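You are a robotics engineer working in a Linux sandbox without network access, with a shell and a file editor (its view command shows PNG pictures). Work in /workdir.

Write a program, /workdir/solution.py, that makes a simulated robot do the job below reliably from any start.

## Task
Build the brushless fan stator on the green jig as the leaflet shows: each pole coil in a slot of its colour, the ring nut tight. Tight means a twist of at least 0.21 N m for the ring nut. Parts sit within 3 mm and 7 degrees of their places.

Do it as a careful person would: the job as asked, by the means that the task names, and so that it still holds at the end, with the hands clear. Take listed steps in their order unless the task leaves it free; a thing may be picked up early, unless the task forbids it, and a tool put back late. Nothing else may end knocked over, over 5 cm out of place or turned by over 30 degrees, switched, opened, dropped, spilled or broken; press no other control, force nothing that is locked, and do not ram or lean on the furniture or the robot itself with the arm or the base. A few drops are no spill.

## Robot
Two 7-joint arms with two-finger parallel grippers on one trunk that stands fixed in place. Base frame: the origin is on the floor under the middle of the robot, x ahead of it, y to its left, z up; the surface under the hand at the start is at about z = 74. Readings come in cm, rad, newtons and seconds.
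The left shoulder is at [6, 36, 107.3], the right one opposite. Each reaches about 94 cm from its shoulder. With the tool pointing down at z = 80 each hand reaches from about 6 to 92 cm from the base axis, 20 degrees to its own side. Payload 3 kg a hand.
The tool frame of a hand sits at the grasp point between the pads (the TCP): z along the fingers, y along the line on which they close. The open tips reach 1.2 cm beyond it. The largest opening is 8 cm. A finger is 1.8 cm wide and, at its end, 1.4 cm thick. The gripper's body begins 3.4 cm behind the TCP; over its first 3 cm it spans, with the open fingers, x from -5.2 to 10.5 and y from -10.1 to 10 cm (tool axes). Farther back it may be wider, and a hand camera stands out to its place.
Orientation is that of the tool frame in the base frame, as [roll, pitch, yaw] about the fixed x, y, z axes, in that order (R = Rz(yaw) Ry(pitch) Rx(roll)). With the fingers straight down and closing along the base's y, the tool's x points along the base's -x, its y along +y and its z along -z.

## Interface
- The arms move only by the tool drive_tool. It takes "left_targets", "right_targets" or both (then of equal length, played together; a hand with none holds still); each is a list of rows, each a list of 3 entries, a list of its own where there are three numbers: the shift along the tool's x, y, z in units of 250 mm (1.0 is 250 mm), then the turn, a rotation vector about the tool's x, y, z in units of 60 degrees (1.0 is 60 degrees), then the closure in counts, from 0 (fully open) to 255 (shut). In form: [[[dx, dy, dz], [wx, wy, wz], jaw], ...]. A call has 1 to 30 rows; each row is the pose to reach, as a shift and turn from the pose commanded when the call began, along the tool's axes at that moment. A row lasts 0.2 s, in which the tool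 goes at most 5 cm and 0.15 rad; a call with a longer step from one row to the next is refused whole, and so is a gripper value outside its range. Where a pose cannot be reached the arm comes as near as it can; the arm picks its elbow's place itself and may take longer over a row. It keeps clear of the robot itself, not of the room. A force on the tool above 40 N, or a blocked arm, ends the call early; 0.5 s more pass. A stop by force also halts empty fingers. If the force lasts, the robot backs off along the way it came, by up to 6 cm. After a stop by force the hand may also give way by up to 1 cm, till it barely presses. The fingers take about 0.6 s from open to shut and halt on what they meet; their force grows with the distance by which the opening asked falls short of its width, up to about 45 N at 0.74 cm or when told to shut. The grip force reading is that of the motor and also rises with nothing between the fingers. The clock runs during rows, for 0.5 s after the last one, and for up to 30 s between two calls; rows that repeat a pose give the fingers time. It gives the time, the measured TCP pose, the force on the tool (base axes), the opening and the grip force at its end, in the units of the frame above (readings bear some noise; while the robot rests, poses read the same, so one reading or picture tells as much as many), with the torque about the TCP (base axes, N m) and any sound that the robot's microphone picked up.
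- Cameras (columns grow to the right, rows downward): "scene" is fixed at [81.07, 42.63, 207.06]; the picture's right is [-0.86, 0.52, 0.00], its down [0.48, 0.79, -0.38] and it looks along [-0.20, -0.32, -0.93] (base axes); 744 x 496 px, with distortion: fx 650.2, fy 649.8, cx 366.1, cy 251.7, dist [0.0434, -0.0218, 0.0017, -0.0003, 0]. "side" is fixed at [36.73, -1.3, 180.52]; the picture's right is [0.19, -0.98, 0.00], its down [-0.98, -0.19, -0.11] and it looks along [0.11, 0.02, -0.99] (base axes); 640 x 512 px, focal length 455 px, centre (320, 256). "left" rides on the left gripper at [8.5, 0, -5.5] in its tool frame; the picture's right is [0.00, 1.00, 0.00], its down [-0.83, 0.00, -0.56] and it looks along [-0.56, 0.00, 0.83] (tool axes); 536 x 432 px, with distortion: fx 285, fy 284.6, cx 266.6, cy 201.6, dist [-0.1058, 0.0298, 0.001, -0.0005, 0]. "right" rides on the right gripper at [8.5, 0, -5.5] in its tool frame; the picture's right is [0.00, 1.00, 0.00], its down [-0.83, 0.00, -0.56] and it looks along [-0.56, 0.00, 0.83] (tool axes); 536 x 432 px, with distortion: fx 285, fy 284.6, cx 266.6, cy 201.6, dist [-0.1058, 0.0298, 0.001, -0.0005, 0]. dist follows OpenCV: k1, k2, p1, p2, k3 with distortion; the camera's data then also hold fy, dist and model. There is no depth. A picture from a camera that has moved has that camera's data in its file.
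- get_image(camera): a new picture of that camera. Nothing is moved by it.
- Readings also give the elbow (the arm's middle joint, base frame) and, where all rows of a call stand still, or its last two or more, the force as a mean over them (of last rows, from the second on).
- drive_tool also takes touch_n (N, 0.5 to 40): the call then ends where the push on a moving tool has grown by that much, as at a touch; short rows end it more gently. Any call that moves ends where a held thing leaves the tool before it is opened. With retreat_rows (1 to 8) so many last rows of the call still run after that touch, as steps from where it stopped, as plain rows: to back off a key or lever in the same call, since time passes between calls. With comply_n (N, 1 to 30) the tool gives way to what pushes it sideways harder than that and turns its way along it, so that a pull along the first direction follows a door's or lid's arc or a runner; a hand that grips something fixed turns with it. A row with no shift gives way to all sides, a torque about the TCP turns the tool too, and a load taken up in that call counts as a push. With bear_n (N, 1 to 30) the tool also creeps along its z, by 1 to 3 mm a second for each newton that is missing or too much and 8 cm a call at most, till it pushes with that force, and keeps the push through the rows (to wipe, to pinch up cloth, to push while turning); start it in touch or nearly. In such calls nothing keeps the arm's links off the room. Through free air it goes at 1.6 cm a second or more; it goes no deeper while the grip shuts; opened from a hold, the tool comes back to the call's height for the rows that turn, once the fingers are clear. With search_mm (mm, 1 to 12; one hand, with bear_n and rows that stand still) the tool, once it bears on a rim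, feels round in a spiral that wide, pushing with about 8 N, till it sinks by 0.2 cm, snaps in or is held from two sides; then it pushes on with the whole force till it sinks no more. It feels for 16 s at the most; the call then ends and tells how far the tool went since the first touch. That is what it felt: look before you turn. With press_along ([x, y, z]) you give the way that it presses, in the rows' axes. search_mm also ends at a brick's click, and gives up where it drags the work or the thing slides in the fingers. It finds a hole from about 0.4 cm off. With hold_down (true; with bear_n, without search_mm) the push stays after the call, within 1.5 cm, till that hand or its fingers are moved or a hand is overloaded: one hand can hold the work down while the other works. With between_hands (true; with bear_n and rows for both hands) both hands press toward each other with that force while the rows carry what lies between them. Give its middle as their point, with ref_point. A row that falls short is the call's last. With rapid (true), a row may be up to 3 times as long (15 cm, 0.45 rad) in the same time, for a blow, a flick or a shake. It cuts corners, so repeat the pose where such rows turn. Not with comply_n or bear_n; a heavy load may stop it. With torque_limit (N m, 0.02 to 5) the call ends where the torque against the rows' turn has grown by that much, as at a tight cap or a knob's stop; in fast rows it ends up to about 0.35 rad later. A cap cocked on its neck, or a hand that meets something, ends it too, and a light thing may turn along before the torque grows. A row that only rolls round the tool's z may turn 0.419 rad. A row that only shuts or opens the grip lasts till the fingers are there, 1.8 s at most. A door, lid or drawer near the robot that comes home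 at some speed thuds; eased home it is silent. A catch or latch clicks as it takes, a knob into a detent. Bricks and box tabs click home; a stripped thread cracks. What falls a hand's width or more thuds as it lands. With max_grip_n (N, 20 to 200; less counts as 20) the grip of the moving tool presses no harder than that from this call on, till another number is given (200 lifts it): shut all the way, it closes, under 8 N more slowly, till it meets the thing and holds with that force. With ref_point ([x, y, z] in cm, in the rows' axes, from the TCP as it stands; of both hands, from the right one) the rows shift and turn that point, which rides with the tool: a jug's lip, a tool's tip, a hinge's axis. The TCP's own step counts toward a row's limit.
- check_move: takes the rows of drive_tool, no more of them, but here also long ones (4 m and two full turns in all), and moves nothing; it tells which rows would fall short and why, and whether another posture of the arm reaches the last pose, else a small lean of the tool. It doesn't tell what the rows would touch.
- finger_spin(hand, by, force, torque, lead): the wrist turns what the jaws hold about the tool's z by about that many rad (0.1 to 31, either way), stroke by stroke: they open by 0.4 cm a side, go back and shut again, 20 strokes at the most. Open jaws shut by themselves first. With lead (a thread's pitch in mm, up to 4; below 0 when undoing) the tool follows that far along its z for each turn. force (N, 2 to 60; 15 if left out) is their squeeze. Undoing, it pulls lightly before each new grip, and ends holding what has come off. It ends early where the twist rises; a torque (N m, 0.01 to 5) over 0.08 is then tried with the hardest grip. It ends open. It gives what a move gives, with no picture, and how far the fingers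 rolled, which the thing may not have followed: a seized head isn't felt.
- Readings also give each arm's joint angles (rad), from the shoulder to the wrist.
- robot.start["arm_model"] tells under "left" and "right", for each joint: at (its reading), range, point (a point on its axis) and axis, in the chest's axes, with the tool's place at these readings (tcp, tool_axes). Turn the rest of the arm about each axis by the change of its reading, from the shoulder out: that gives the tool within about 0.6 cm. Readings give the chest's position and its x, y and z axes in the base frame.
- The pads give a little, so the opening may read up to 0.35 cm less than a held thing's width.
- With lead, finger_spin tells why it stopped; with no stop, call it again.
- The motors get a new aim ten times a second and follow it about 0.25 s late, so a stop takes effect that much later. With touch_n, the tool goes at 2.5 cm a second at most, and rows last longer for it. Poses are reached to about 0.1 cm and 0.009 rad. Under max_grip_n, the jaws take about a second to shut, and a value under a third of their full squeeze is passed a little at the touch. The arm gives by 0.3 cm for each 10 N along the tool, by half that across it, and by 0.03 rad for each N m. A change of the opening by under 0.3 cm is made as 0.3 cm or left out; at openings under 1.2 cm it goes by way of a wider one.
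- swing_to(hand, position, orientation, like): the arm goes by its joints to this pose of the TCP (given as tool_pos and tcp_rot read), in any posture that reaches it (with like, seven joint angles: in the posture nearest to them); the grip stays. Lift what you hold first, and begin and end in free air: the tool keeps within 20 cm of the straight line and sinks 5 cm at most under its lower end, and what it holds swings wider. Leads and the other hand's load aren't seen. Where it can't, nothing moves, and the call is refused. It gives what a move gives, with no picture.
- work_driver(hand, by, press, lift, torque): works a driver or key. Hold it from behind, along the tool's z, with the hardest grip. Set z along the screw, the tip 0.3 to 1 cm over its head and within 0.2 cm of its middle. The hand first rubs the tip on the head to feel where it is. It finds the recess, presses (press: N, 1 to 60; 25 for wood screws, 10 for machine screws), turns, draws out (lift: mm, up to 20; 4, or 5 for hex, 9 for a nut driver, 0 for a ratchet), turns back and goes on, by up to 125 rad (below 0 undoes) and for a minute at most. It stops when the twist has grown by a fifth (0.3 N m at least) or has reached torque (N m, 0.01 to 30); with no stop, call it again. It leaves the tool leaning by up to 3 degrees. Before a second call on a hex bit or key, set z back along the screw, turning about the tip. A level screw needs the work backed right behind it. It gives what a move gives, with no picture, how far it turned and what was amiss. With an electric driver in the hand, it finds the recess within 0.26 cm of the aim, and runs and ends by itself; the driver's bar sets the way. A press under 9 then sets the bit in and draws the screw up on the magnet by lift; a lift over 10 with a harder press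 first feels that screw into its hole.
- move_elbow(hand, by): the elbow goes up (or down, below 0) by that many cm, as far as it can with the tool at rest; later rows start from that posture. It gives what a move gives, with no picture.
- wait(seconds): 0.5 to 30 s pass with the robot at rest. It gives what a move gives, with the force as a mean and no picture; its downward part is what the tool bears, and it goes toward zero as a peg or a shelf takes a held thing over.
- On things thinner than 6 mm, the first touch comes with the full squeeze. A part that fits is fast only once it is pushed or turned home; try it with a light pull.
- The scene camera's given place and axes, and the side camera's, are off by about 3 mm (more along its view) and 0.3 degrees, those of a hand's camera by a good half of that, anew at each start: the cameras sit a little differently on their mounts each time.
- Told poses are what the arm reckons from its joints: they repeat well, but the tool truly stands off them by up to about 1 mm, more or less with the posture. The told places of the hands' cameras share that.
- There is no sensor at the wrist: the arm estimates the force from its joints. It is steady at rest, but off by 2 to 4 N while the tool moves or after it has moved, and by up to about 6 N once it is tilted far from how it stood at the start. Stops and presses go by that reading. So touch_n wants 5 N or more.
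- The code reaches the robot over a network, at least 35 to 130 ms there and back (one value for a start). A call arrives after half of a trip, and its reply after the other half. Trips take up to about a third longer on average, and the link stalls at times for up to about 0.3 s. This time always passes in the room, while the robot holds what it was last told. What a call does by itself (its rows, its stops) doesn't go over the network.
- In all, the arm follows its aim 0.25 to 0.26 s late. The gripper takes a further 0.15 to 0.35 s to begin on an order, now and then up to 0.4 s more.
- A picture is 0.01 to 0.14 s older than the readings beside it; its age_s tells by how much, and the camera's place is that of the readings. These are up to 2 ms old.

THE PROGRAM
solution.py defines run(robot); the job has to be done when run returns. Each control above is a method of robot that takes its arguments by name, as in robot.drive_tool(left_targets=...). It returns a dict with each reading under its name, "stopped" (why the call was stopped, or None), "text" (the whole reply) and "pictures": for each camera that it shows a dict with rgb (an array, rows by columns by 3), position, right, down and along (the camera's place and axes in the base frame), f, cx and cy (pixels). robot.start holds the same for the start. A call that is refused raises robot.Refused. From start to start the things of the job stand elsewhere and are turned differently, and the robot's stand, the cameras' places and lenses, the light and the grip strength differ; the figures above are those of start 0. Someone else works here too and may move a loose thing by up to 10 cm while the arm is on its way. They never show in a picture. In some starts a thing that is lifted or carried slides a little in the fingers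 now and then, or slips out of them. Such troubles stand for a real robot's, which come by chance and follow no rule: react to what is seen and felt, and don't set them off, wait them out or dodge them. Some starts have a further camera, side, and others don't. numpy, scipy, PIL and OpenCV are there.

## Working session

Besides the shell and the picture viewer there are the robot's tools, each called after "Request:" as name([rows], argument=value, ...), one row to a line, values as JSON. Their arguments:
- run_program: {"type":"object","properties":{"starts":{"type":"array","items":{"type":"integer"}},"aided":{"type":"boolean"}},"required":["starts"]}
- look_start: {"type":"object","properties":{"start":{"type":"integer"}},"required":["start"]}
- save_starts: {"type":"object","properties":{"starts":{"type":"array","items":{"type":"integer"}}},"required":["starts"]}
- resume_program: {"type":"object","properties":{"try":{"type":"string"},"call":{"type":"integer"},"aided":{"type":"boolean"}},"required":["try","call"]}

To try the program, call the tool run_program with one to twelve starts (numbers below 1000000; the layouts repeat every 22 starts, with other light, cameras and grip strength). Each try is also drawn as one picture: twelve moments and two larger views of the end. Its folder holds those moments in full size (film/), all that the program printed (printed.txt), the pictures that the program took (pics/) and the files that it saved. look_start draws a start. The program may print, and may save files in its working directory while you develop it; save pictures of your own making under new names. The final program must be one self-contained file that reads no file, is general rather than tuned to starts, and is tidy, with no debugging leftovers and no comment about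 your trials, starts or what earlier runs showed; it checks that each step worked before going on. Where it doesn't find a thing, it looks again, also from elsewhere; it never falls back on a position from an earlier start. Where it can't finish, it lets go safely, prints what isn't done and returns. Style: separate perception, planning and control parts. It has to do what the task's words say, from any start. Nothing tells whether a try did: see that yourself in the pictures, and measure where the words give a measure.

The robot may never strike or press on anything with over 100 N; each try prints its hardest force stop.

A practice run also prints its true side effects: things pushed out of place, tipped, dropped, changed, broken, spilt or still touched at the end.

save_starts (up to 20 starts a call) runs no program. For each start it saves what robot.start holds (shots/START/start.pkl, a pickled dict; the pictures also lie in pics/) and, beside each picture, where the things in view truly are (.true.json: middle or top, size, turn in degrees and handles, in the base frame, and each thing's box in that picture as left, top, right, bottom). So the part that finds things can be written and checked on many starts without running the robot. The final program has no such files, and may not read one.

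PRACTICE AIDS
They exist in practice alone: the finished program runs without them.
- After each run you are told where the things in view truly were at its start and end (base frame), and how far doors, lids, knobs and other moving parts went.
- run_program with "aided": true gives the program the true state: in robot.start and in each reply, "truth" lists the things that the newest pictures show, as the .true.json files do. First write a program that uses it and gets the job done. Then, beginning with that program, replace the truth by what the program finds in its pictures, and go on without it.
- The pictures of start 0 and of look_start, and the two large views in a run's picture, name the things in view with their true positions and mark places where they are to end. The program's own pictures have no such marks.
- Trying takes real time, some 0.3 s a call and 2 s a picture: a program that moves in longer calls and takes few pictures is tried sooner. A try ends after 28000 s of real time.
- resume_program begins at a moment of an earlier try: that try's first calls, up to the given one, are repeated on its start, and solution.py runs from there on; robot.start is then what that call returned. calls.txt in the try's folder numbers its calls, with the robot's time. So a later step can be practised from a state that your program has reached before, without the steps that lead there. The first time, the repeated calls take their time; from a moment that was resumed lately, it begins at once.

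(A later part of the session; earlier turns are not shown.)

```bash
cd /workdir/my && cat src/10_base.py src/20_shapes.py src/30_views.py
```

```text
"""Builds the brushless fan stator on the green jig, in the order of the leaflet.

Lengths are in cm and angles in rad. A pose is a 4 x 4 matrix, in the base frame unless its name says otherwise.
The file has five parts: shapes, perception, planning, control and the job itself.
"""
import copy
import itertools
from contextlib import suppress
from dataclasses import dataclass, replace
from functools import cached_property, lru_cache
from typing import NamedTuple

import cv2
import numpy as np
from scipy import ndimage
from scipy.spatial import cKDTree
from scipy.spatial.transform import Rotation

X, Y, Z = np.eye(3)
DEG = np.pi / 180
SIDES = ("left", "right")


def shift(x=0.0, y=0.0, z=0.0):
    pose = np.eye(4)
    pose[:3, 3] = x, y, z
    return pose


def turn(rotation_vector):
    pose = np.eye(4)
    pose[:3, :3] = cv2.Rodrigues(np.asarray(rotation_vector, float))[0]
    return pose


def frame(x_axis, y_axis, z_axis, origin=(0, 0, 0)):
    pose = np.eye(4)
    pose[:3] = np.column_stack([x_axis, y_axis, z_axis, origin])
    return pose


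def inverse(pose):
    return frame(*pose[:3, :3], -pose[:3, 3] @ pose[:3, :3])


def place(pose, points):
    return points @ pose[:3, :3].T + pose[:3, 3]


def moved_to(pose, origin):
    return frame(*pose[:3, :3].T, origin)


def rotation_between(first, second):
    """The rotation vector, in the first pose's axes, that turns it into the second."""
    return Rotation.from_matrix(first[:3, :3].T @ second[:3, :3]).as_rotvec()


def angle_between(first, second):
    return np.linalg.norm(rotation_between(first, second))


def distance_between(first, second):
    return np.linalg.norm(first[:3, 3] - second[:3, 3])


def tilt_of(pose):
    return np.arccos(np.clip(pose[2, 2], -1, 1))


def yaw_of(pose):
    return np.arctan2(pose[1, 0], pose[0, 0])


def unit(vectors):
    return vectors / (np.linalg.norm(vectors, axis=-1, keepdims=True) + 1e-12)


def wrapped(angle, period=2 * np.pi):
    return (angle + period / 2) % period - period / 2


def turn_onto(source, target):
    """The least turn that takes one unit vector onto another."""
    axis = np.cross(source, target)
    return turn(unit(axis) * np.arctan2(np.linalg.norm(axis), source @ target))


def ramp(value, low, high):
    return np.clip((value - low) / (high - low), 0, 1)


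# ======================================================================================================================
# Shapes: the parts as the leaflet draws them, the jig and the hand
# ======================================================================================================================

TABLE_Z = 74.0
JIG_RADIUS, JIG_TOP = 6.4, 77.2
HUB_TOP, SHAFT_TOP = 79.6, 85.25
LEAFLET_TOP, LEAFLET_HEEL = np.array([15.0, 0, 26.0]), np.array([19.5, 0, 0])       # both from its foot
COLOURS = ("red", "yellow", "blue")
SLOT_COLOURS = COLOURS * 2      # counterclockwise from the hub's x axis, 60 degrees apart
THREAD_PITCH_MM = 1.75
TIGHT_NUT_Z = 84.33


def rectangle(x_from, x_to, half_width):
    return [(x_from, -half_width), (x_to, -half_width), (x_to, half_width), (x_from, half_width)]


def trapezoid(x_from, half_width_from, x_to, half_width_to):
    return [(x_from, -half_width_from), (x_to, -half_width_to), (x_to, half_width_to), (x_from, half_width_from)]


def circle(radius, corners=32):
    angles = np.arange(corners) * 2 * np.pi / corners
    return radius * np.column_stack([np.cos(angles), np.sin(angles)]) * 2 / (1 + np.cos(np.pi / corners))


def spread(start, end, spacing):
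    """Evenly spaced points between two points, the ends left out."""
    count = max(1, round(np.linalg.norm(np.subtract(end, start)) / spacing))
    return start + np.subtract(end, start) * ((np.arange(count) + 0.5) / count)[:, None]


def sphere(count):
    """Unit vectors spread evenly over all directions."""
    z, angle = np.linspace(-1, 1, count), np.arange(count) * np.pi * (3 - np.sqrt(5))
    return np.column_stack([np.sqrt(1 - z ** 2) * np.cos(angle), np.sqrt(1 - z ** 2) * np.sin(angle), z])


DIRECTIONS = cKDTree(sphere(4000))


class Prism:
    """A convex solid: a counterclockwise outline drawn out along z, then put at a pose. It may have a bore."""

    def __init__(self, material, outline, low, high, at=np.eye(4), bore=0.0, outlined=True):
        self.material, self.outline, self.low, self.high = material, np.array(outline, float), low, high
        self.at, self.bore, self.outlined = at, bore, outlined
        along = unit(np.roll(self.outline, -1, axis=0) - self.outline)
        self.sides = np.column_stack([along[:, 1], -along[:, 0], np.zeros(len(along))])
        self.side_offsets = np.sum(self.sides[:, :2] * self.outline, axis=1)
        self.normals = np.vstack([self.sides, Z, -Z]) @ at[:3, :3].T
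        self.offsets = np.r_[self.side_offsets, high, -low] + self.normals @ at[:3, 3]
        self.corners = place(at, np.array([(*xy, z) for z in (low, high) for xy in self.outline]))
        self.volume = (cv2.contourArea(np.float32(self.outline)) - np.pi * bore ** 2) * (high - low)

    def blocks(self, points, eye):
        """Which of the points lie inside the solid, or behind it as seen from the eye."""
        depth = self.offsets - 0.004 - points @ self.normals.T
        rate = unit(eye - points) @ self.normals.T
        limit = depth / np.where(np.abs(rate) < 1e-9, 1e-9, rate)
        enters = np.where(rate < 0, limit, 0).max(axis=1)
        leaves = np.where(rate >= 0, limit, np.inf).min(axis=1)
        return enters < leaves

    def edges(self, spacing):
        """Rows of point, tangent, the normals of the two faces that meet there, and whether they form a crease."""
        rows = []
        rims = [(self.outline, 1)] + ([(circle(self.bore, 16), -1)] if self.bore else [])
        for outline, outward in rims:
            for start, end in zip(outline, np.roll(outline, -1, axis=0)):
                tangent = unit(np.r_[end - start, 0])
                side = outward * np.cross(tangent, Z)
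                for z, face in ((self.low, -Z), (self.high, Z)):
                    points = spread(np.r_[start, z], np.r_[end, z], spacing)
                    rows += [(point, tangent, face, side if outward > 0 else face, True) for point in points]
        if self.high - self.low > spacing:
            for corner, side, before in zip(self.outline, self.sides, np.roll(self.sides, 1, axis=0)):
                points = spread(np.r_[corner, self.low], np.r_[corner, self.high], spacing)
                rows += [(point, Z, side, before, side @ before < 0.6) for point in points]
        points, *directions, crease = map(np.array, zip(*rows))
        return (place(self.at, points), *(d @ self.at[:3, :3].T for d in directions), crease)

    def surface(self, spacing):
        """Rows of point, normal and the area that the point stands for."""
        rows = []
        low, high = self.outline.min(axis=0), self.outline.max(axis=0)
        xs, ys = (spread([a], [b], spacing)[:, 0] for a, b in zip(low, high))
        cell = np.prod(high - low) / len(xs) / len(ys)
        for xy in itertools.product(xs, ys):
            if np.all(self.sides[:, :2] @ xy < self.side_offsets) and np.hypot(*xy) >= self.bore:
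                rows += [((*xy, self.high), Z, cell), ((*xy, self.low), -Z, cell)]
        heights = spread([self.low], [self.high], spacing)[:, 0]
        for start, end, side in zip(self.outline, np.roll(self.outline, -1, axis=0), self.sides):
            line = spread(start, end, spacing)
            cell = np.linalg.norm(end - start) * (self.high - self.low) / len(line) / len(heights)
            rows += [((*xy, z), side, cell) for xy in line for z in heights]
        points, normals, areas = map(np.array, zip(*rows))
        return place(self.at, points), normals @ self.at[:3, :3].T, areas


def block(low, high, at):
    outline = [(low[0], low[1]), (high[0], low[1]), (high[0], high[1]), (low[0], high[1])]
    return Prism("any", outline, low[2], high[2], at)


def hidden(prisms, points, eye):
    return np.any([prism.blocks(points, eye) for prism in prisms], axis=0)


class Shape:
    """A thing made of prisms, with sample points on its edges and on its faces."""

    def __init__(self, prisms, spacing=0.2):
        self.prisms, self.spacing = prisms, spacing
        self.corners = np.vstack([prism.corners for prism in prisms])
        self.bounds = np.array([self.corners.min(axis=0), self.corners.max(axis=0)])
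        self.balance = np.average([p.corners.mean(axis=0) for p in prisms], axis=0, weights=[p.volume for p in prisms])
        edges = [prism.edges(spacing) for prism in prisms if prism.outlined]
        self.edge_points, self.tangents, self.face_a, self.face_b, self.crease = map(np.concatenate, zip(*edges))
        faces = [prism.surface(1.75 * spacing) for prism in prisms]
        self.face_points, self.face_normals, self.face_areas = map(np.concatenate, zip(*faces))
        self.face_materials = np.concatenate([[p.material] * len(f[0]) for p, f in zip(prisms, faces)])
        self.points = np.vstack([self.corners, self.face_points[::5]])
        self.skin = np.vstack([self.edge_points, self.face_points])

    @cached_property
    def resting_tilts(self):
        """For each of DIRECTIONS: if the thing is let go with about that side down, the worst tilt it may rest at."""
        down, levers = DIRECTIONS.data, self.corners - self.balance
        for _ in range(200):
            down = unit(down - 0.02 * levers[np.argmax(down @ levers.T, axis=1)])
        return np.arccos(-down[:, 2])[DIRECTIONS.query(DIRECTIONS.data, k=24)[1]].max(axis=1)

    def resting_tilt(self, pose):
        """The same for a pose, or for an array of them."""
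        return self.resting_tilts[DIRECTIONS.query(-pose[..., 2, :3])[1]]

    def edges_seen_from(self, eye):
        sight = eye - self.edge_points
        front_a, front_b = np.sum(sight * self.face_a, axis=1) > 0, np.sum(sight * self.face_b, axis=1) > 0
        index = np.flatnonzero((front_a != front_b) | (self.crease & front_a))
        index = index[~hidden(self.prisms, self.edge_points[index], eye)]
        return self.edge_points[index], self.tangents[index]

    def faces_seen_from(self, eye):
        """Points, their materials and their areas square to the line of sight."""
        facing = np.sum(unit(eye - self.face_points) * self.face_normals, axis=1)
        index = np.flatnonzero(facing > 0.1)
        index = index[~hidden(self.prisms, self.face_points[index], eye)]
        return self.face_points[index], self.face_materials[index], (self.face_areas * facing)[index]


def coil_shape(colour):
    """x runs from the dovetail to the pole shoe; the coloured band lies over the top."""
    def winding(half_width, bottom, top, bevel=0.15):
        return [(-half_width + bevel, bottom), (half_width - bevel, bottom), (half_width, bottom + bevel),
                (half_width, top - bevel), (half_width - bevel, top), (-half_width + bevel, top),
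                (-half_width, top - bevel), (-half_width, bottom + bevel)]

    along_x = frame(Y, Z, X)
    shoe = [(np.sqrt(6.0 ** 2 - y ** 2) - 4.0, y) for y in np.linspace(-2.28, 2.28, 10)]
    return Shape([
        Prism("steel", trapezoid(-2.0, 0.5, -1.0, 0.33), -0.7, 0.7),
        Prism("steel", rectangle(-1.0, -0.8, 0.33), -0.7, 0.7),
        Prism(colour, rectangle(-0.8, -0.63, 1.325), -1.49, 1.49),
        Prism("copper", winding(1.22, -1.4, 1.4), -0.63, 1.28, along_x),
        Prism(colour, winding(1.28, 0.1, 1.45), -0.06, 0.71, along_x),
        Prism(colour, rectangle(1.28, 1.45, 1.325), -1.49, 1.49),
        Prism("steel", [(1.45, -2.25)] + shoe + [(1.45, 2.25)], -0.7, 0.7)])


def hub_shape():
    """The origin is the middle of the hub's top, and x points at a red slot."""
    prisms = [Prism("steel", circle(0.85, 16), 0, 3.9, outlined=False),
              Prism("steel", circle(0.7, 16), 3.9, SHAFT_TOP - HUB_TOP, outlined=False)]
    for slot, colour in enumerate(SLOT_COLOURS):
        prisms.append(Prism(colour, trapezoid(1.055, 0.384, 1.915, 0.742), 0.05, 0.06, turn(Z * slot * 60 * DEG)))
    return Shape(prisms, spacing=0.1)


def board_shape():
    """x points at a chip."""
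    chips = [Prism("black", rectangle(2.35, 3.05, 0.35), -0.54, -0.4, turn(Z * k * 60 * DEG)) for k in range(6)]
    return Shape([Prism("board", circle(4.2), -0.7, -0.54), Prism("black", circle(1.2), -0.54, 0.7, bore=0.8), *chips],
                 spacing=0.3)


@dataclass(frozen=True, eq=False)
class Kind:
    """A kind of part. Its pose has the origin at its middle, and z up when it stands as it is to be fitted."""
    name: str
    shape: Shape
    signature: str          # the material that tells it from the other things
    radius: float           # of the patch of that material
    period: float           # the turn about z after which it looks the same; 0 if round
    rests: tuple            # the directions that can point down where it lies, the right one first
    leans: tuple            # more of them, for where it is propped on something
    seat_z: float           # the height of its middle once it is put on the stator
    width: float            # as the fingers hold it for fitting

    @property
    def is_coil(self):
        return self.signature in COLOURS

    @property
    def signature_height(self):
        return 1.9 if self.is_coil else 0.7

    def resting(self, rest, yaw, xy, floor=TABLE_Z):
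        pose = turn(Z * yaw) @ (turn(X * np.pi) if rest[2] > 0.99 else turn_onto(unit(np.array(rest, float)), -Z))
        return shift(*xy, floor - place(pose, self.shape.corners)[:, 2].min()) @ pose


COIL_RESTS = (-Z, Z, X, -X, *((x, side * y, side * z) for side in (1, -1) for x, y, z in (
    (-0.38, 0.925, 0), (0.71, 0, 0.7), (-0.55, 0, 0.83), (0, 0.68, 0.73), (0, 0.68, -0.73))))
RING_LEANS = ((0.4, 0, -0.92), (0.75, 0, -0.66), (0.5, 0, 0.87))
COILS = [Kind(f"{colour} coil", coil_shape(colour), colour, 1.4, 360 * DEG, COIL_RESTS, (), 78.9, 2.67)
         for colour in COLOURS]
DISC = Kind("clamp disc", Shape([Prism("steel", circle(2.9), -0.7, -0.45, bore=0.8),
                                 Prism("steel", circle(1.3), -0.45, 0.7, bore=0.8)], spacing=0.25),
            "steel", 2.6, 0, (-Z, Z), RING_LEANS, 80.3, 2.5)
SPACER = Kind("nylon spacer", Shape([Prism("white", circle(1.28), -0.6, 0.6, bore=0.8)]),
              "white", 1.3, 0, (-Z, X), RING_LEANS[:2], 81.6, 2.4)
BOARD = Kind("driver board", board_shape(), "board", 3.8, 60 * DEG, (-Z, Z), RING_LEANS, 82.9, 2.25)
NUT = Kind("ring nut", Shape([Prism("brass", circle(1.45), -0.35, 0.72, bore=0.62),
                              Prism("brass", circle(1.15), -0.7, -0.35, bore=0.62, outlined=False),
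                              Prism("brass", circle(1.1), -0.73, -0.72, bore=0.62)]),
           "brass", 1.4, 0, (-Z, Z, X), RING_LEANS, 85.4, 2.93)
KINDS = COILS + [DISC, SPACER, BOARD, NUT]
LEAFLET_ORDER = [coil for coil in COILS for _ in range(2)] + [DISC, SPACER, BOARD, NUT]
HUB = hub_shape()

CAMERA_IN_TOOL = frame(Y, unit(np.array([-0.8268, 0, -0.5625])), unit(np.array([-0.5625, 0, 0.8268])), (8.5, 0, -5.5))
FULL_GAP = 8.0


@lru_cache(maxsize=64)
def hand_boxes(gap):
    """The hand as boxes along the tool's axes, each a lower and an upper corner; the first two are the pads."""
    def both_fingers(inner, outer, back, front):
        inner, outer = gap / 2 + inner, gap / 2 + outer
        return [[(-0.9, inner, back), (0.9, outer, front)], [(-0.9, -outer, back), (0.9, -inner, front)]]

    fingers = both_fingers(0, 1.5, -0.7, 1.2) + both_fingers(0.3, 2.2, -1.6, -0.7) + both_fingers(0.3, 2.7, -3.4, -1.6)
    return np.array(fingers + [
        [(-1.5, -10.2, -4.0), (1.5, 10.2, -3.4)],       # body, widening toward the wrist
        [(-1.9, -10.2, -6.5), (1.9, 10.2, -4.0)],
        [(-2.5, -10.2, -11.0), (2.5, 10.2, -6.5)],
        [(-5.3, -1.7, -8.6), (-1.9, 1.7, -4.4)],        # box at the back
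        [(2.0, -0.7, -10.0), (8.2, 0.7, -6.8)],         # camera stalk
        [(7.7, -1.4, -8.5), (11.0, 1.4, -4.9)],         # camera
        [(-4.7, -4.7, -28.0), (4.7, 4.7, -11.0)],       # wrist
        [(-3.0, -9.2, -16.5), (3.0, 9.2, -11.0)]])


# ======================================================================================================================
# Perception
# ======================================================================================================================

def sample(image, pixels):
    """Bilinear samples of an image; pixels has any shape that ends in (column, row)."""
    flat = np.ascontiguousarray(pixels, np.float32).reshape(-1, pixels.shape[-2], 2)
    values = cv2.remap(image, flat, None, cv2.INTER_LINEAR, borderMode=cv2.BORDER_REPLICATE)
    return values.reshape(pixels.shape[:-1] + image.shape[2:])


def chroma(rgb):
    """Red and blue against green, as one complex number: its angle is the hue and its size the saturation."""
    logs = np.log(rgb + 0.08)
    return logs[..., 0] - logs[..., 1] + 1j * (logs[..., 2] - logs[..., 1])


# Hue and its spread in degrees, and the saturation from which it counts, all against the table's colour.
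HUES = {"red": (-3, 13, 0.35), "copper": (-28, 22, 0.3), "yellow": (-78, 14, 0.35), "brass": (-68, 18, 0.16),
        "blue": (100, 35, 0.22), "board": (-149, 13, 0.2), "jig": (-124, 13, 0.16)}


class View:
    """A picture from a hand's camera. The mount error is that camera's offset from its told place, in tool axes."""

    def __init__(self, picture, gap, mount_error, table):
        told = frame(*(picture[key] for key in ("right", "down", "along", "position")))
        self.tool = told @ inverse(CAMERA_IN_TOOL)
        self.camera = self.tool @ shift(*mount_error) @ CAMERA_IN_TOOL
        self.eye = self.camera[:3, 3]
        self.focal = np.array([picture["f"], picture.get("fy", picture["f"])])
        self.centre = np.array([picture["cx"], picture["cy"]])
        self.distortion = np.array(picture.get("dist", [0] * 5), float)
        self.rgb = cv2.GaussianBlur(np.asarray(picture["rgb"], np.float32), (0, 0), 0.7) / np.float32(table)
        self.glare = ramp((self.rgb * np.float32(table))[..., :2].min(axis=2), 225, 245)
        self.size = np.array(self.rgb.shape[1::-1])
        self.level = cv2.GaussianBlur(self.rgb.mean(axis=2), (0, 0), 2.5) + 0.18
        self.blockers = [block(low, high, self.tool) for low, high in hand_boxes(gap)[:8]]

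    def past(self, solids):
        """The same picture, knowing that these solids hide what lies behind them."""
        view = copy.copy(self)
        view.blockers = self.blockers + solids
        return view

    @cached_property
    def likeness(self):
        """For each material, how much each pixel looks like it, from 0 to 1."""
        colour, smooth = chroma(self.rgb), chroma(cv2.GaussianBlur(self.rgb, (0, 0), 1.2))
        saturation, hue, grey = np.abs(colour), np.angle(colour), self.rgb.mean(axis=2)
        maps = {name: ramp(saturation, low / 2, low * 1.25) * np.exp(-(wrapped(hue - mid * DEG) / (wide * DEG)) ** 2 / 2)
                for name, (mid, wide, low) in HUES.items()}
        maps["brass"] = np.maximum(maps["brass"], 0.65 * self.glare)
        around = cv2.medianBlur(np.uint8(np.clip(100 * grey, 0, 255)), 91) / 100
        pale = 1 - ramp(saturation, 0.2, 0.3)
        maps["white"] = pale * ramp(grey / (around + 0.02), 1.05, 1.3)
        maps["black"] = (1 - ramp(grey, 0.45, 0.65)) * (1 - ramp(saturation, 0.3, 0.6))
        maps["steel"] = pale * (0.4 + 0.6 * np.maximum(ramp(smooth.real, 0.03, 0.08), maps["white"]))
        maps["paper"] = (1 - ramp(np.abs(smooth.imag), 0.1, 0.14)) * pale * ramp(grey, 0.5, 0.7)
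        plain = 1 - ramp(ndimage.gaussian_gradient_magnitude(grey, 1.0) / self.level, 0.02, 0.04)
        maps["table"] = plain * (1 - ramp(np.abs(smooth), 0.05, 0.09)) * (grey > 0.2) * (grey < 1.5)
        return {name: np.float32(values) for name, values in maps.items()}

    @cached_property
    def clear(self):
        """1 where the picture isn't covered by the hand."""
        mask = np.ones(self.rgb.shape[:2], np.float32)
        for prism in self.blockers[:6]:
            cv2.fillConvexPoly(mask, cv2.convexHull(np.int32(self.project(prism.corners))), 0)
        mask[int(self.project(place(self.tool, np.array([1.5, 0, -3.4])))[1]) - 6:] = 0
        mask[[0, -1]], mask[:, [0, -1]] = 0, 0
        return mask

    def project(self, points):
        local = (points - self.eye) @ self.camera[:3, :3]
        depth = np.maximum(local[..., 2], 1e-3)
        x, y = np.clip(local[..., 0] / depth, -3, 3), np.clip(local[..., 1] / depth, -3, 3)
        k1, k2, p1, p2, k3 = self.distortion
        r2 = x * x + y * y
        radial = 1 + r2 * (k1 + r2 * (k2 + r2 * k3))
        bent = [x * radial + 2 * p1 * x * y + p2 * (r2 + 2 * x * x), y * radial + 2 * p2 * x * y + p1 * (r2 + 2 * y * y)]
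        return np.stack(bent, axis=-1) * self.focal + self.centre

    def shows(self, points):
        """Which of the points lie in the picture and aren't hidden."""
        pixels = self.project(points)
        return np.all((pixels > 3) & (pixels < self.size - 4), axis=1) & ~hidden(self.blockers, points, self.eye)

    def edges_of(self, shape, pose):
        """The shape's edge points that the picture should show, and the edges' normals in the picture."""
        points, tangents = shape.edges_seen_from(place(inverse(pose), self.eye))
        points, tangents = place(pose, points), tangents @ pose[:3, :3].T
        shown = self.shows(points)
        points, tangents = points[shown], tangents[shown]
        along = unit(self.project(points + 0.05 * tangents) - self.project(points))
        return points, along[:, ::-1] * (1, -1)

    def steepness(self, pixels, normals, grey_weight=1.0):
        """How steeply the picture changes across the given normals; a change of colour counts double."""
        step = sample(self.rgb, pixels + 0.6 * normals) - sample(self.rgb, pixels - 0.6 * normals)
        grey = step.mean(axis=-1, keepdims=True)
        return np.linalg.norm(grey_weight * grey + 2 * (step - grey), axis=-1) / (1.2 * np.sqrt(3))


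def table_colour(picture):
    """The commonest colour of the table straight ahead of the robot. All other colours are judged against it."""
    view = View(picture, FULL_GAP, np.zeros(3), np.ones(3))
    points = np.array([(x, y, TABLE_Z) for x in np.arange(38, 75, 0.5) for y in np.arange(-14, 14, 0.5)])
    pixels = sample(cv2.blur(view.rgb, (5, 5)), view.project(points[view.shows(points)]))
    colour = np.median(pixels, axis=0)
    for tolerance in (0.2, 0.1, 0.06, 0.06):
        colour = np.median(pixels[np.abs(chroma(pixels / colour)) < tolerance], axis=0)
    return colour


def fit_edges(view, shape, pose, give, axes=np.eye(3), reach=4.0, grey_weight=1.0):
    """Moves a pose till the shape's edges lie on the picture's.

    give holds how far the pose is likely to be off: three shifts along the axes, three turns about them.
    reach is how far off the edges may lie at first, in pixels.
    """
    steps = np.diag([0.01] * 3 + [0.002] * 3)
    total = np.zeros(6)

    def stepped(step):
        return moved_to(turn(axes @ step[3:]) @ pose, pose[:3, 3] + axes @ step[:3])

    for count, width in enumerate(np.r_[np.geomspace(reach, 1.0, 8), [1.0] * 4]):
        if count % 3 == 0:
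            points, normals = view.edges_of(shape, pose)
            local = place(inverse(pose), points)
        if len(local) < 12:
            break
        pixels = view.project(place(pose, local))
        offsets = np.linspace(-2.5, 2.5, 21) * width
        across = normals[:, None]
        contrast = view.steepness(pixels[:, None] + offsets[:, None] * across, across, grey_weight)
        contrast /= sample(view.level, pixels[:, None])
        pull = contrast ** 2 * np.exp(-0.5 * (offsets / width) ** 2) + 1e-9
        miss = pull @ offsets / pull.sum(axis=1)
        weight = pull.max(axis=1) / (pull.max(axis=1) + 0.04 ** 2) / (1 + (miss / (0.7 * width)) ** 2)
        slopes = np.column_stack([np.sum((view.project(place(stepped(s), local)) - pixels) * normals, axis=1) / s.sum()
                                  for s in steps])
        stiffness = np.diag((2 * width / np.asarray(give)) ** 2)
        step = np.linalg.solve(slopes.T * weight @ slopes + stiffness,
                               slopes.T @ (1.3 * weight * miss) - stiffness @ total)
        total += step
        pose = stepped(step)
    return pose
```

```bash
cd /workdir/my && cat src/35_find.py src/40_scene.py
```

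```text
@dataclass(eq=False)
class Sighting:
    kind: Kind
    pose: np.ndarray
    eye: np.ndarray         # where it was seen from
    score: float            # the evidence, for telling which of two readings of one spot is the better
    quality: float          # the score against that of a perfect match
    shown: float            # the share of the part that the picture shows

    @property
    def position(self):
        return self.pose[:3, 3]

    @property
    def perched(self):
        """Whether it lies on the jig or the stator, not on the table."""
        return place(self.pose, self.kind.shape.corners)[:, 2].min() > TABLE_Z + 1.2

    @property
    def credible(self):
        return self.shown > 0.6 and self.quality > 0.42


def outline_match(view, shape, pose, nudges=np.zeros((1, 2))):
    """How well the picture's edges bear out a shape's, for each nudge in pixels; and the length of those edges."""
    points, normals = view.edges_of(shape, pose)
    if len(points) < 8:
        return np.zeros(len(nudges)), 0.0
    pixels = view.project(points) + nudges[:, None]
    contrast = view.steepness(pixels, normals) / sample(view.level, pixels)
    return np.mean(contrast ** 2 / (contrast ** 2 + 0.04 ** 2), axis=1) - 0.35, len(points) * shape.spacing


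def evidence(view, shape, pose, nudges=np.zeros((1, 2))):
    """Score, quality and share shown of a shape at a pose, from its materials and its edges, for each nudge."""
    points, materials, areas = shape.faces_seen_from(place(inverse(pose), view.eye))
    points = place(pose, points)
    shown = view.shows(points)
    if shown.sum() < 8:
        return np.zeros((3, len(nudges)))
    matched = np.zeros(len(nudges))
    for material in np.unique(materials[shown]):
        chosen = shown & (materials == material)
        matched += sample(view.likeness[material], view.project(points[chosen]) + nudges[:, None]) @ areas[chosen]
    outline, length = outline_match(view, shape, pose, nudges)
    area = areas[shown].sum()
    score = matched - 0.4 * area + 0.5 * outline * length
    return np.array([score, score / (0.6 * area + 0.325 * length), np.full(len(nudges), area / areas.sum())])


def judge(view, kind, pose):
    return Sighting(kind, pose, view.eye, *evidence(view, kind.shape, pose)[:, 0])


def best_placing(view, shape, poses, within, axes=(X, Y)):
    """Slides each pose along two axes to where it matches best; returns them best first."""
    steps = np.array(list(itertools.product(np.linspace(-within, within, 11), repeat=2))) @ np.array(axes)
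    placed = []
    for pose in poses:
        scores = evidence(view, shape, pose, view.project(pose[:3, 3] + steps) - view.project(pose[:3, 3]))[0]
        placed.append((scores.max(), shift(*steps[scores.argmax()]) @ pose))
    return [pose for _, pose in sorted(placed, key=lambda entry: -entry[0])]


# How far a first guess may be off, for a part that stands on the table, has tumbled, leans on the jig or lies on it.
ON_TABLE = (1, 1, 0.01, 0.002, 0.002, 0.3)
TUMBLED = (1, 1, 0.08, 0.02, 0.02, 0.3)
PROPPED = (1, 1, 0.15, 0.15, 0.15, 0.3)
PERCHED = (1.5, 1.5, 1.5, 0.3, 0.3, 0.3)


def examine(view, kind, xy, rests, give=ON_TABLE, floor=TABLE_Z):
    """The pose in which a part of this kind best explains the picture near a spot."""
    poses = []
    for rest in rests:
        period = kind.period if abs(rest[2]) > 0.99 else 2 * np.pi
        poses += [kind.resting(rest, yaw, xy, floor) for yaw in np.arange(0, max(period, 0.1), 15 * DEG)]
    likeliest = best_placing(view, kind.shape, poses, 1.0)[:2 + 2 * len(rests)]
    fitted = [judge(view, kind, fit_edges(view, kind.shape, pose, give, reach=3)) for pose in likeliest]
    return max(fitted, key=lambda sighting: sighting.score)


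def examine_fallen(view, kind, xy, by_the_jig):
    """The same for a part on the table that may have fallen over. In doubt it is taken to stand."""
    rests, give = (kind.rests[1:] + kind.leans, PROPPED) if by_the_jig else (kind.rests[1:], TUMBLED)
    standing, fallen = examine(view, kind, xy, kind.rests[:1]), examine(view, kind, xy, rests, give)
    return fallen if tilt_of(fallen.pose) > 12 * DEG and fallen.score > 1.06 * standing.score else standing


def cross_check(views, sighting):
    """A sighting brought into line with several views, and judged by all of them."""
    kind, pose = sighting.kind, sighting.pose
    for reach, view in itertools.product((5, 3, 2), views):
        pose = fit_edges(view, kind.shape, pose, (0.1 * reach,) * 3 + (0.04 * reach,) * 3, reach=reach)
    score, quality, shown = np.hstack([evidence(view, kind.shape, pose) for view in views])
    return replace(sighting, pose=pose, score=score.mean(), quality=quality @ shown / (shown.sum() + 1e-9),
                   shown=np.median(shown))


class Grid:
    """Cells on a level plane; rows run along x and columns along y."""
    CELL = 0.25

    def __init__(self, low, high):
        self.xs, self.ys = (np.arange(a, b, self.CELL) for a, b in zip(low, high))
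        self.xy = np.stack(np.meshgrid(self.xs, self.ys, indexing="ij"), axis=-1)

    def pixels(self, view, z):
        return view.project(np.dstack([self.xy, np.full(self.xy.shape[:2], z)]))

    def disc(self, radius):
        size = 2 * int(radius / self.CELL) + 1
        return cv2.getStructuringElement(cv2.MORPH_ELLIPSE, (size, size))

    def peaks(self, values, radius, least):
        """The spots where the values within a radius stand out most from those around, highest first."""
        within, around = (cv2.filter2D(values, -1, disc / disc.sum()) for disc in map(self.disc, (radius, 1.7 * radius)))
        excess = cv2.GaussianBlur(within - 0.7 * around, (0, 0), 1.5)
        found = (excess > least) & (excess >= cv2.dilate(excess, self.disc(radius + 0.7)))
        return self.xy[found][np.argsort(-excess[found])]


def likely_spots(view, kind, grid, floor=TABLE_Z):
    pixels = grid.pixels(view, floor + kind.signature_height)
    signature = sample(view.likeness[kind.signature], pixels)
    if kind.is_coil:
        signature += 0.7 * sample(view.likeness["copper"], pixels) * cv2.dilate(signature, grid.disc(0.8))
    elif kind is DISC:
        signature = ramp(signature, 0.4, 1)
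    return grid.peaks(signature * sample(view.clear, pixels), kind.radius, 0.165)


def weed(sightings):
    """Of sightings that claim the same line of sight, keeps the best."""
    kept = []
    for one in sorted(sightings, key=lambda sighting: -sighting.score):
        sight = unit(one.position - one.eye)
        if all(np.linalg.norm(np.cross(other.position - one.position, sight)) > 0.9 + max(other.kind.radius, 1.5)
               for other in kept):
            kept.append(one)
    return kept


def find_hub(views, grid):
    """The hub is where the jig's green rings the six coloured patches. Returns its pose, or None."""
    best, best_score = None, 1.0
    for view in views:
        pixels = grid.pixels(view, JIG_TOP - 0.5)
        for xy in grid.peaks(sample(view.likeness["jig"] * view.clear, pixels), JIG_RADIUS, 0.22)[:2]:
            poses = [shift(*xy, HUB_TOP) @ turn(Z * yaw) for yaw in np.arange(0, np.pi, 12 * DEG)]
            pose = best_placing(view, HUB, best_placing(view, HUB, poses, 2.0)[:4], 0.4)[0]
            score = evidence(view, HUB, pose)[0, 0]
            if score > best_score:
                best, best_score = fit_edges(view, HUB, pose, ON_TABLE, reach=2, grey_weight=0), score
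    return best


class TableMap:
    """Where the table is bare, and where leaflets stand on it, from several views."""

    def __init__(self, views, grid):
        self.grid = grid
        self.bare, pale = np.zeros((2, *grid.xy.shape[:2]), np.uint8)
        for view in views:
            pixels = grid.pixels(view, TABLE_Z)
            bare = np.uint8(sample(view.likeness["table"] * view.clear, pixels) > 0.5)
            patches, _ = ndimage.label(cv2.morphologyEx(bare, cv2.MORPH_OPEN, grid.disc(1.0)))
            areas = np.bincount(patches.ravel(), weights=patches.ravel() > 0)
            self.bare |= areas[patches] > 0.25 * areas.max()        # not the blank fields of a leaflet
            pale |= sample(view.likeness["paper"] * view.clear, pixels) > 0.5
        large = np.ones((int(15 / grid.CELL) + 1, int(9 / grid.CELL) + 1), np.uint8)
        self.covered = cv2.morphologyEx(1 - self.bare, cv2.MORPH_OPEN, large)
        paper_ahead = cv2.blur(np.float32(pale & self.covered), (int(6 / grid.CELL),) * 2, anchor=(-1, 0))
        feet = (np.diff(np.int8(self.covered), axis=0, prepend=1) > 0) & (paper_ahead > 0.35)
        foot = np.where(feet.any(axis=0), grid.xs[feet.argmax(axis=0)], grid.xs[-1])
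        foot = ndimage.grey_opening(foot, int(10 / grid.CELL), mode="nearest")
        self.foot_x = ndimage.grey_closing(foot, int(16 / grid.CELL), mode="nearest")

    def leaflet_foot(self, y):
        return np.interp(y, self.grid.ys, self.foot_x)

    def share(self, layer, points):
        return sample(np.float32(layer), ((points - self.grid.xy[0, 0]) / self.grid.CELL)[:, ::-1]).mean()

    def on_leaflet(self, xy):
        return xy[0] > self.leaflet_foot(xy[1]) and self.share(self.covered, xy[None]) > 0.5

    def in_the_open(self, xy, radius):
        """Whether a spot has bare table around it, unlike a patch of some larger thing."""
        return self.share(self.bare, xy + circle(radius + 2.8)) > 0.3


def measure_hub(view, hub):
    """The hub's pose as one close picture shows it, or None where its patches can't be made out."""
    pose = best_placing(view, HUB, [hub], 0.5)[0]
    pose = fit_edges(view, HUB, pose, (1, 1, 1, 0.002, 0.002, 0.1), grey_weight=0)
    _, quality, shown = evidence(view, HUB, pose)[:, 0]
    return pose if quality > 0.5 and shown > 0.6 else None


def calibrate(views, hub):
    """From views of the hub with the wrist rolled: the camera's mount error, and the hub's pose for that arm."""
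    seen = [(view, pose) for view in views if (pose := measure_hub(view, hub)) is not None]
    if len(seen) < 3:
        return None
    equations = np.vstack([np.column_stack([-view.tool[:3, :3], X, Y]) for view, _ in seen])
    positions = np.concatenate([pose[:3, 3] - HUB_TOP * Z for _, pose in seen])
    solution = np.linalg.lstsq(equations, positions, rcond=None)[0]
    if np.abs(equations @ solution - positions).max() > 0.2:
        return None
    yaw = yaw_of(hub) + np.mean([wrapped(yaw_of(pose) - yaw_of(hub)) for _, pose in seen])
    return solution[:3], shift(*solution[3:], HUB_TOP) @ turn(Z * yaw)


def measure_twist(view, kind, pose):
    """The pose of a part that may have turned about its own axis, as a round one does in the shutting fingers."""
    starts = [pose @ turn(Z * twist * DEG) for twist in range(-20, 21, 4)]
    start = max(starts, key=lambda start: judge(view, kind, start).score)
    return fit_edges(view, kind.shape, start, (0.01, 0.01, 0.01, 0.002, 0.002, 0.2), start[:3, :3], reach=2)


def measure_hold(view, kind, expected):
    """The pose of a held part in the tool's frame. Between flat pads it can only slide along them and tip."""
    sight = unit(expected[:3, 3] - CAMERA_IN_TOOL[:3, 3])
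    axes = view.tool @ frame(np.cross(Y, sight), Y, sight)
    give = (0.4, 0.02, 0.1, 0.005, 0.15, 0.01)

    def merit(pose):
        outline, length = outline_match(view, kind.shape, view.tool @ pose)
        return outline[0] * length * (1 - 0.05 * distance_between(pose, expected) - 0.2 * angle_between(pose, expected))

    starts = [shift(z=slide) @ turn(Y * tip * DEG) @ expected
              for slide in (0, -0.4, 0.4, 0.8) for tip in (0, -12, 12, -25, 25)]
    pose = max((inverse(view.tool) @ fit_edges(view, kind.shape, view.tool @ start, give, axes[:3, :3])
                for start in starts), key=merit)
    return inverse(view.tool) @ measure_twist(view, kind, view.tool @ pose) if kind is BOARD else pose


def measure_seated(view, kind, seat):
    """A part as a close picture shows it on or near its seat."""
    turns = np.arange(0, kind.period, 10 * DEG) if kind is BOARD else [0]
    start = best_placing(view, kind.shape, [seat @ turn(Z * yaw) for yaw in turns], 0.2)[0]
    return judge(view, kind, fit_edges(view, kind.shape, start, (0.3, 0.3, 0.3, 0.05, 0.05, 0.1), reach=3))


def looks_seated(view, kind, seat):
    seen = measure_seated(view, kind, seat)
    return seen.quality > 0.6 and distance_between(seen.pose, seat) < 0.45 and tilt_of(seen.pose) < 7 * DEG


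def measure_nut(view, hub):
    """The height of the nut on its thread, or None where the picture doesn't show it."""
    poses = [at_height(hub, z) for z in np.arange(TIGHT_NUT_Z - 0.2, NUT.seat_z + 0.3, 0.1)]
    seen = judge(view, NUT, best_placing(view, NUT.shape, poses, 0.05)[0])
    return seen.position[2] if seen.quality > 0.45 else None

WORK_AREA = Grid((30, -66), (122, 58))
SURE_QUALITY = 0.56


class Scene:
    """What is known of the table: the hub, the things to keep clear of, the loose parts and the fitted ones."""

    def __init__(self, views, hub):
        self.hub = hub
        self.fitted = []        # kind and pose
        self.mishaps = []       # side and tool pose
        self.letdowns = []      # sightings that led to nothing
        self.survey(views)

    def survey(self, views):
        self.table = TableMap(views, WORK_AREA)
        self.loose = weed(sighting for view in views for sighting in self.standing_parts(view, WORK_AREA, KINDS))
        self.leaflets, self.clutter = self.leaflet_points(), self.clutter_points()

    def spots_on_table(self, view, grid, kind):
        solids = self.jig_solids(shaft=1.5) + self.fitted_solids()
        return [xy for xy in likely_spots(view, kind, grid) if from_shoulder(xy) < 93 and not self.table.on_leaflet(xy)
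                and not hidden(solids, np.array([[*xy, TABLE_Z + kind.signature_height]]), view.eye)]

    def standing_parts(self, view, grid, kinds):
        found = [examine(view, kind, xy, kind.rests[:1]) for kind in kinds
                 for xy in self.spots_on_table(view, grid, kind) if self.table.in_the_open(xy, kind.radius)]
        return [sighting for sighting in found if sighting.credible]

    def lying_parts(self, view, grid, kind):
        """The parts of a kind in whatever pose. Where one is thought to lie, the picture is looked into in any case."""
        spots = self.spots_on_table(view, grid, kind)[:6]
        spots += [part.position[:2] for part in self.candidates(kind) if view.shows(part.position[None])[0]
                  and not part.perched and all(np.linalg.norm(part.position[:2] - xy) > 0.8 for xy in spots)]
        found = [examine_fallen(view, kind, xy, np.linalg.norm(xy - self.hub[:2, 3]) < JIG_RADIUS + kind.radius + 1.5)
                 for xy in spots]
        return [sighting for sighting in found if sighting.credible]

    def revise(self, view, xy, radius, wanted):
        """Takes in what a new picture shows of the table around a spot. The wanted kind may have fallen over."""
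        def in_sight(part):
            return (np.abs(part.position[:2] - xy).max() < radius - 2 and not part.perched
                    and unhidden.shows(place(part.pose, part.kind.shape.corners)).all())

        unhidden = view.past(self.jig_solids() + self.fitted_solids())
        grid = Grid(xy - radius, xy + radius)
        others = [kind for kind in KINDS if kind is not wanted]
        fresh = weed(self.lying_parts(view, grid, wanted) + self.standing_parts(view, grid, others))
        self.loose = fresh + [old for old in self.loose if not in_sight(old) and all(
            distance_between(old.pose, new.pose) > 2.5 for new in fresh)]
        return [sighting for sighting in fresh if sighting.kind is wanted]

    def revise_jig(self, views, wanted):
        """Takes in whether a part has come down on the jig or the stator, from pictures of them from several sides."""
        hub, found = self.hub[:2, 3], []
        unhidden = [view.past(self.jig_solids() + self.fitted_solids()) for view in views]
        stack_top = max([HUB_TOP] + [pose[2, 3] + kind.shape.bounds[1, 2] for kind, pose in self.fitted])
        for view, floor in itertools.product(unhidden, np.linspace(JIG_TOP, stack_top, 3 if stack_top > 82 else 2)):
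            spots = likely_spots(view, wanted, Grid(hub - 11, hub + 11), floor)
            for xy in spots[np.linalg.norm(spots - hub, axis=1) < JIG_RADIUS + 1.5][:3]:
                seen = examine(view, wanted, xy, wanted.rests + wanted.leans, PERCHED, floor)
                found.append(cross_check(unhidden, seen))
        found = [one for one in found if one.perched and one.credible]
        self.loose = [part for part in self.loose if not part.perched] + weed(found)[:1]

    def missing(self, kind):
        return LEAFLET_ORDER.count(kind) - sum(fitted is kind for fitted, _ in self.fitted)

    def candidates(self, kind):
        """The best sightings of a kind, no more of them than are still to be fitted."""
        return sorted((part for part in self.loose if part.kind is kind), key=self.doubt)[:self.missing(kind)]

    def doubt(self, part):
        """Below zero for a sure sighting. Far from the jig lie the things of other jobs, which may look alike."""
        far = max(0, distance_between(part.pose, self.hub) - 35)
        letdowns = sum(old.kind is part.kind and distance_between(old.pose, part.pose) < 3 for old in self.letdowns)
        return SURE_QUALITY - part.quality + 0.01 * far + 0.3 * (self.clutter_under(part) > 1) + 0.15 * letdowns

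    def clutter_under(self, part):
        return np.sum(np.linalg.norm(self.clutter[:, :2] - part.position[:2], axis=1) < 1.5)

    def accounts_for(self, kind):
        return sum(self.doubt(part) < 0 for part in self.candidates(kind)) == self.missing(kind)

    def forget(self, part):
        self.loose = [other for other in self.loose if other is not part]

    def jig_solids(self, shaft=0.75):
        steps = [(JIG_RADIUS, JIG_TOP), (2.95, HUB_TOP), (shaft, SHAFT_TOP)]
        return [Prism("any", circle(radius, 16), TABLE_Z, top, at_height(self.hub, 0)) for radius, top in steps]

    def fitted_solids(self):
        return [block(*kind.shape.bounds, pose) for kind, pose in self.fitted if kind.is_coil]

    def jig_points(self):
        rings = [(JIG_RADIUS, JIG_TOP), (JIG_RADIUS, JIG_TOP - 1.6), (4.7, JIG_TOP), (2.95, HUB_TOP), (1.8, HUB_TOP)]
        points = [(*xy, z) for radius, z in rings for xy in circle(radius, 48)]
        points += [(*xy, z) for z in np.linspace(HUB_TOP, SHAFT_TOP, 9) for xy in circle(0.62, 8)]
        points += [(x, y, TABLE_Z + 0.7) for x in (-0.9, 0, 0.9) for y in (-8.1, -7.2, 7.2, 8.1)]       # its two ears
        return with_margin(place(at_height(self.hub, 0), np.array(points)), 0.3)

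    def leaflet_points(self):
        """A leaflet leans back on a prop, so it has a face and two flanks."""
        feet = np.array([(self.table.leaflet_foot(y), y, TABLE_Z) for y in WORK_AREA.ys[::5]])
        ends = feet[(np.abs(np.gradient(feet[:, 0])) > 2) & (feet[:, 0] < 100)]
        lines = [(feet, LEAFLET_TOP)] + [(ends, corner) for corner in np.linspace(LEAFLET_HEEL, LEAFLET_TOP, 12)]
        return with_margin(np.vstack([foot + share * to for foot, to in lines for share in np.linspace(0, 1, 21)]), 1.0)

    def clutter_points(self):
        """Whatever else covers the table is taken to be a low heap."""
        xy = WORK_AREA.xy[::4, ::4]
        covered = (self.table.bare[::4, ::4] == 0) & (xy[..., 0] < self.table.leaflet_foot(xy[..., 1]) - 1)
        known = [(self.hub[:2, 3], 10.5)] + [(part.position[:2], part.kind.radius + 3) for part in self.loose]
        for middle, radius in known:
            covered &= np.linalg.norm(xy - middle, axis=-1) > radius
        height = np.minimum(0.5 + ndimage.distance_transform_edt(covered), 4.2)
        return with_margin(np.dstack([xy, TABLE_Z + height])[covered], 0.0)

    def obstacles(self, but=None):
        """Points on everything in the hand's way but one part, each with the distance to keep from it."""
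        clutter = self.clutter
        if but and but.quality > SURE_QUALITY and self.clutter_under(but) > 4:      # it lies on a thing that so is flat
            clutter = clutter[np.linalg.norm(clutter[:, :2] - but.position[:2], axis=1) > 14]
        loose = [with_margin(place(part.pose, part.kind.shape.points), 0.35) for part in self.loose if part is not but]
        fitted = [with_margin(place(pose, kind.shape.points), 0.0) for kind, pose in self.fitted]
        return np.vstack([self.leaflets, clutter, self.jig_points()] + loose + fitted)


def with_margin(points, margin):
    return np.column_stack([points, np.full(len(points), margin)])
```

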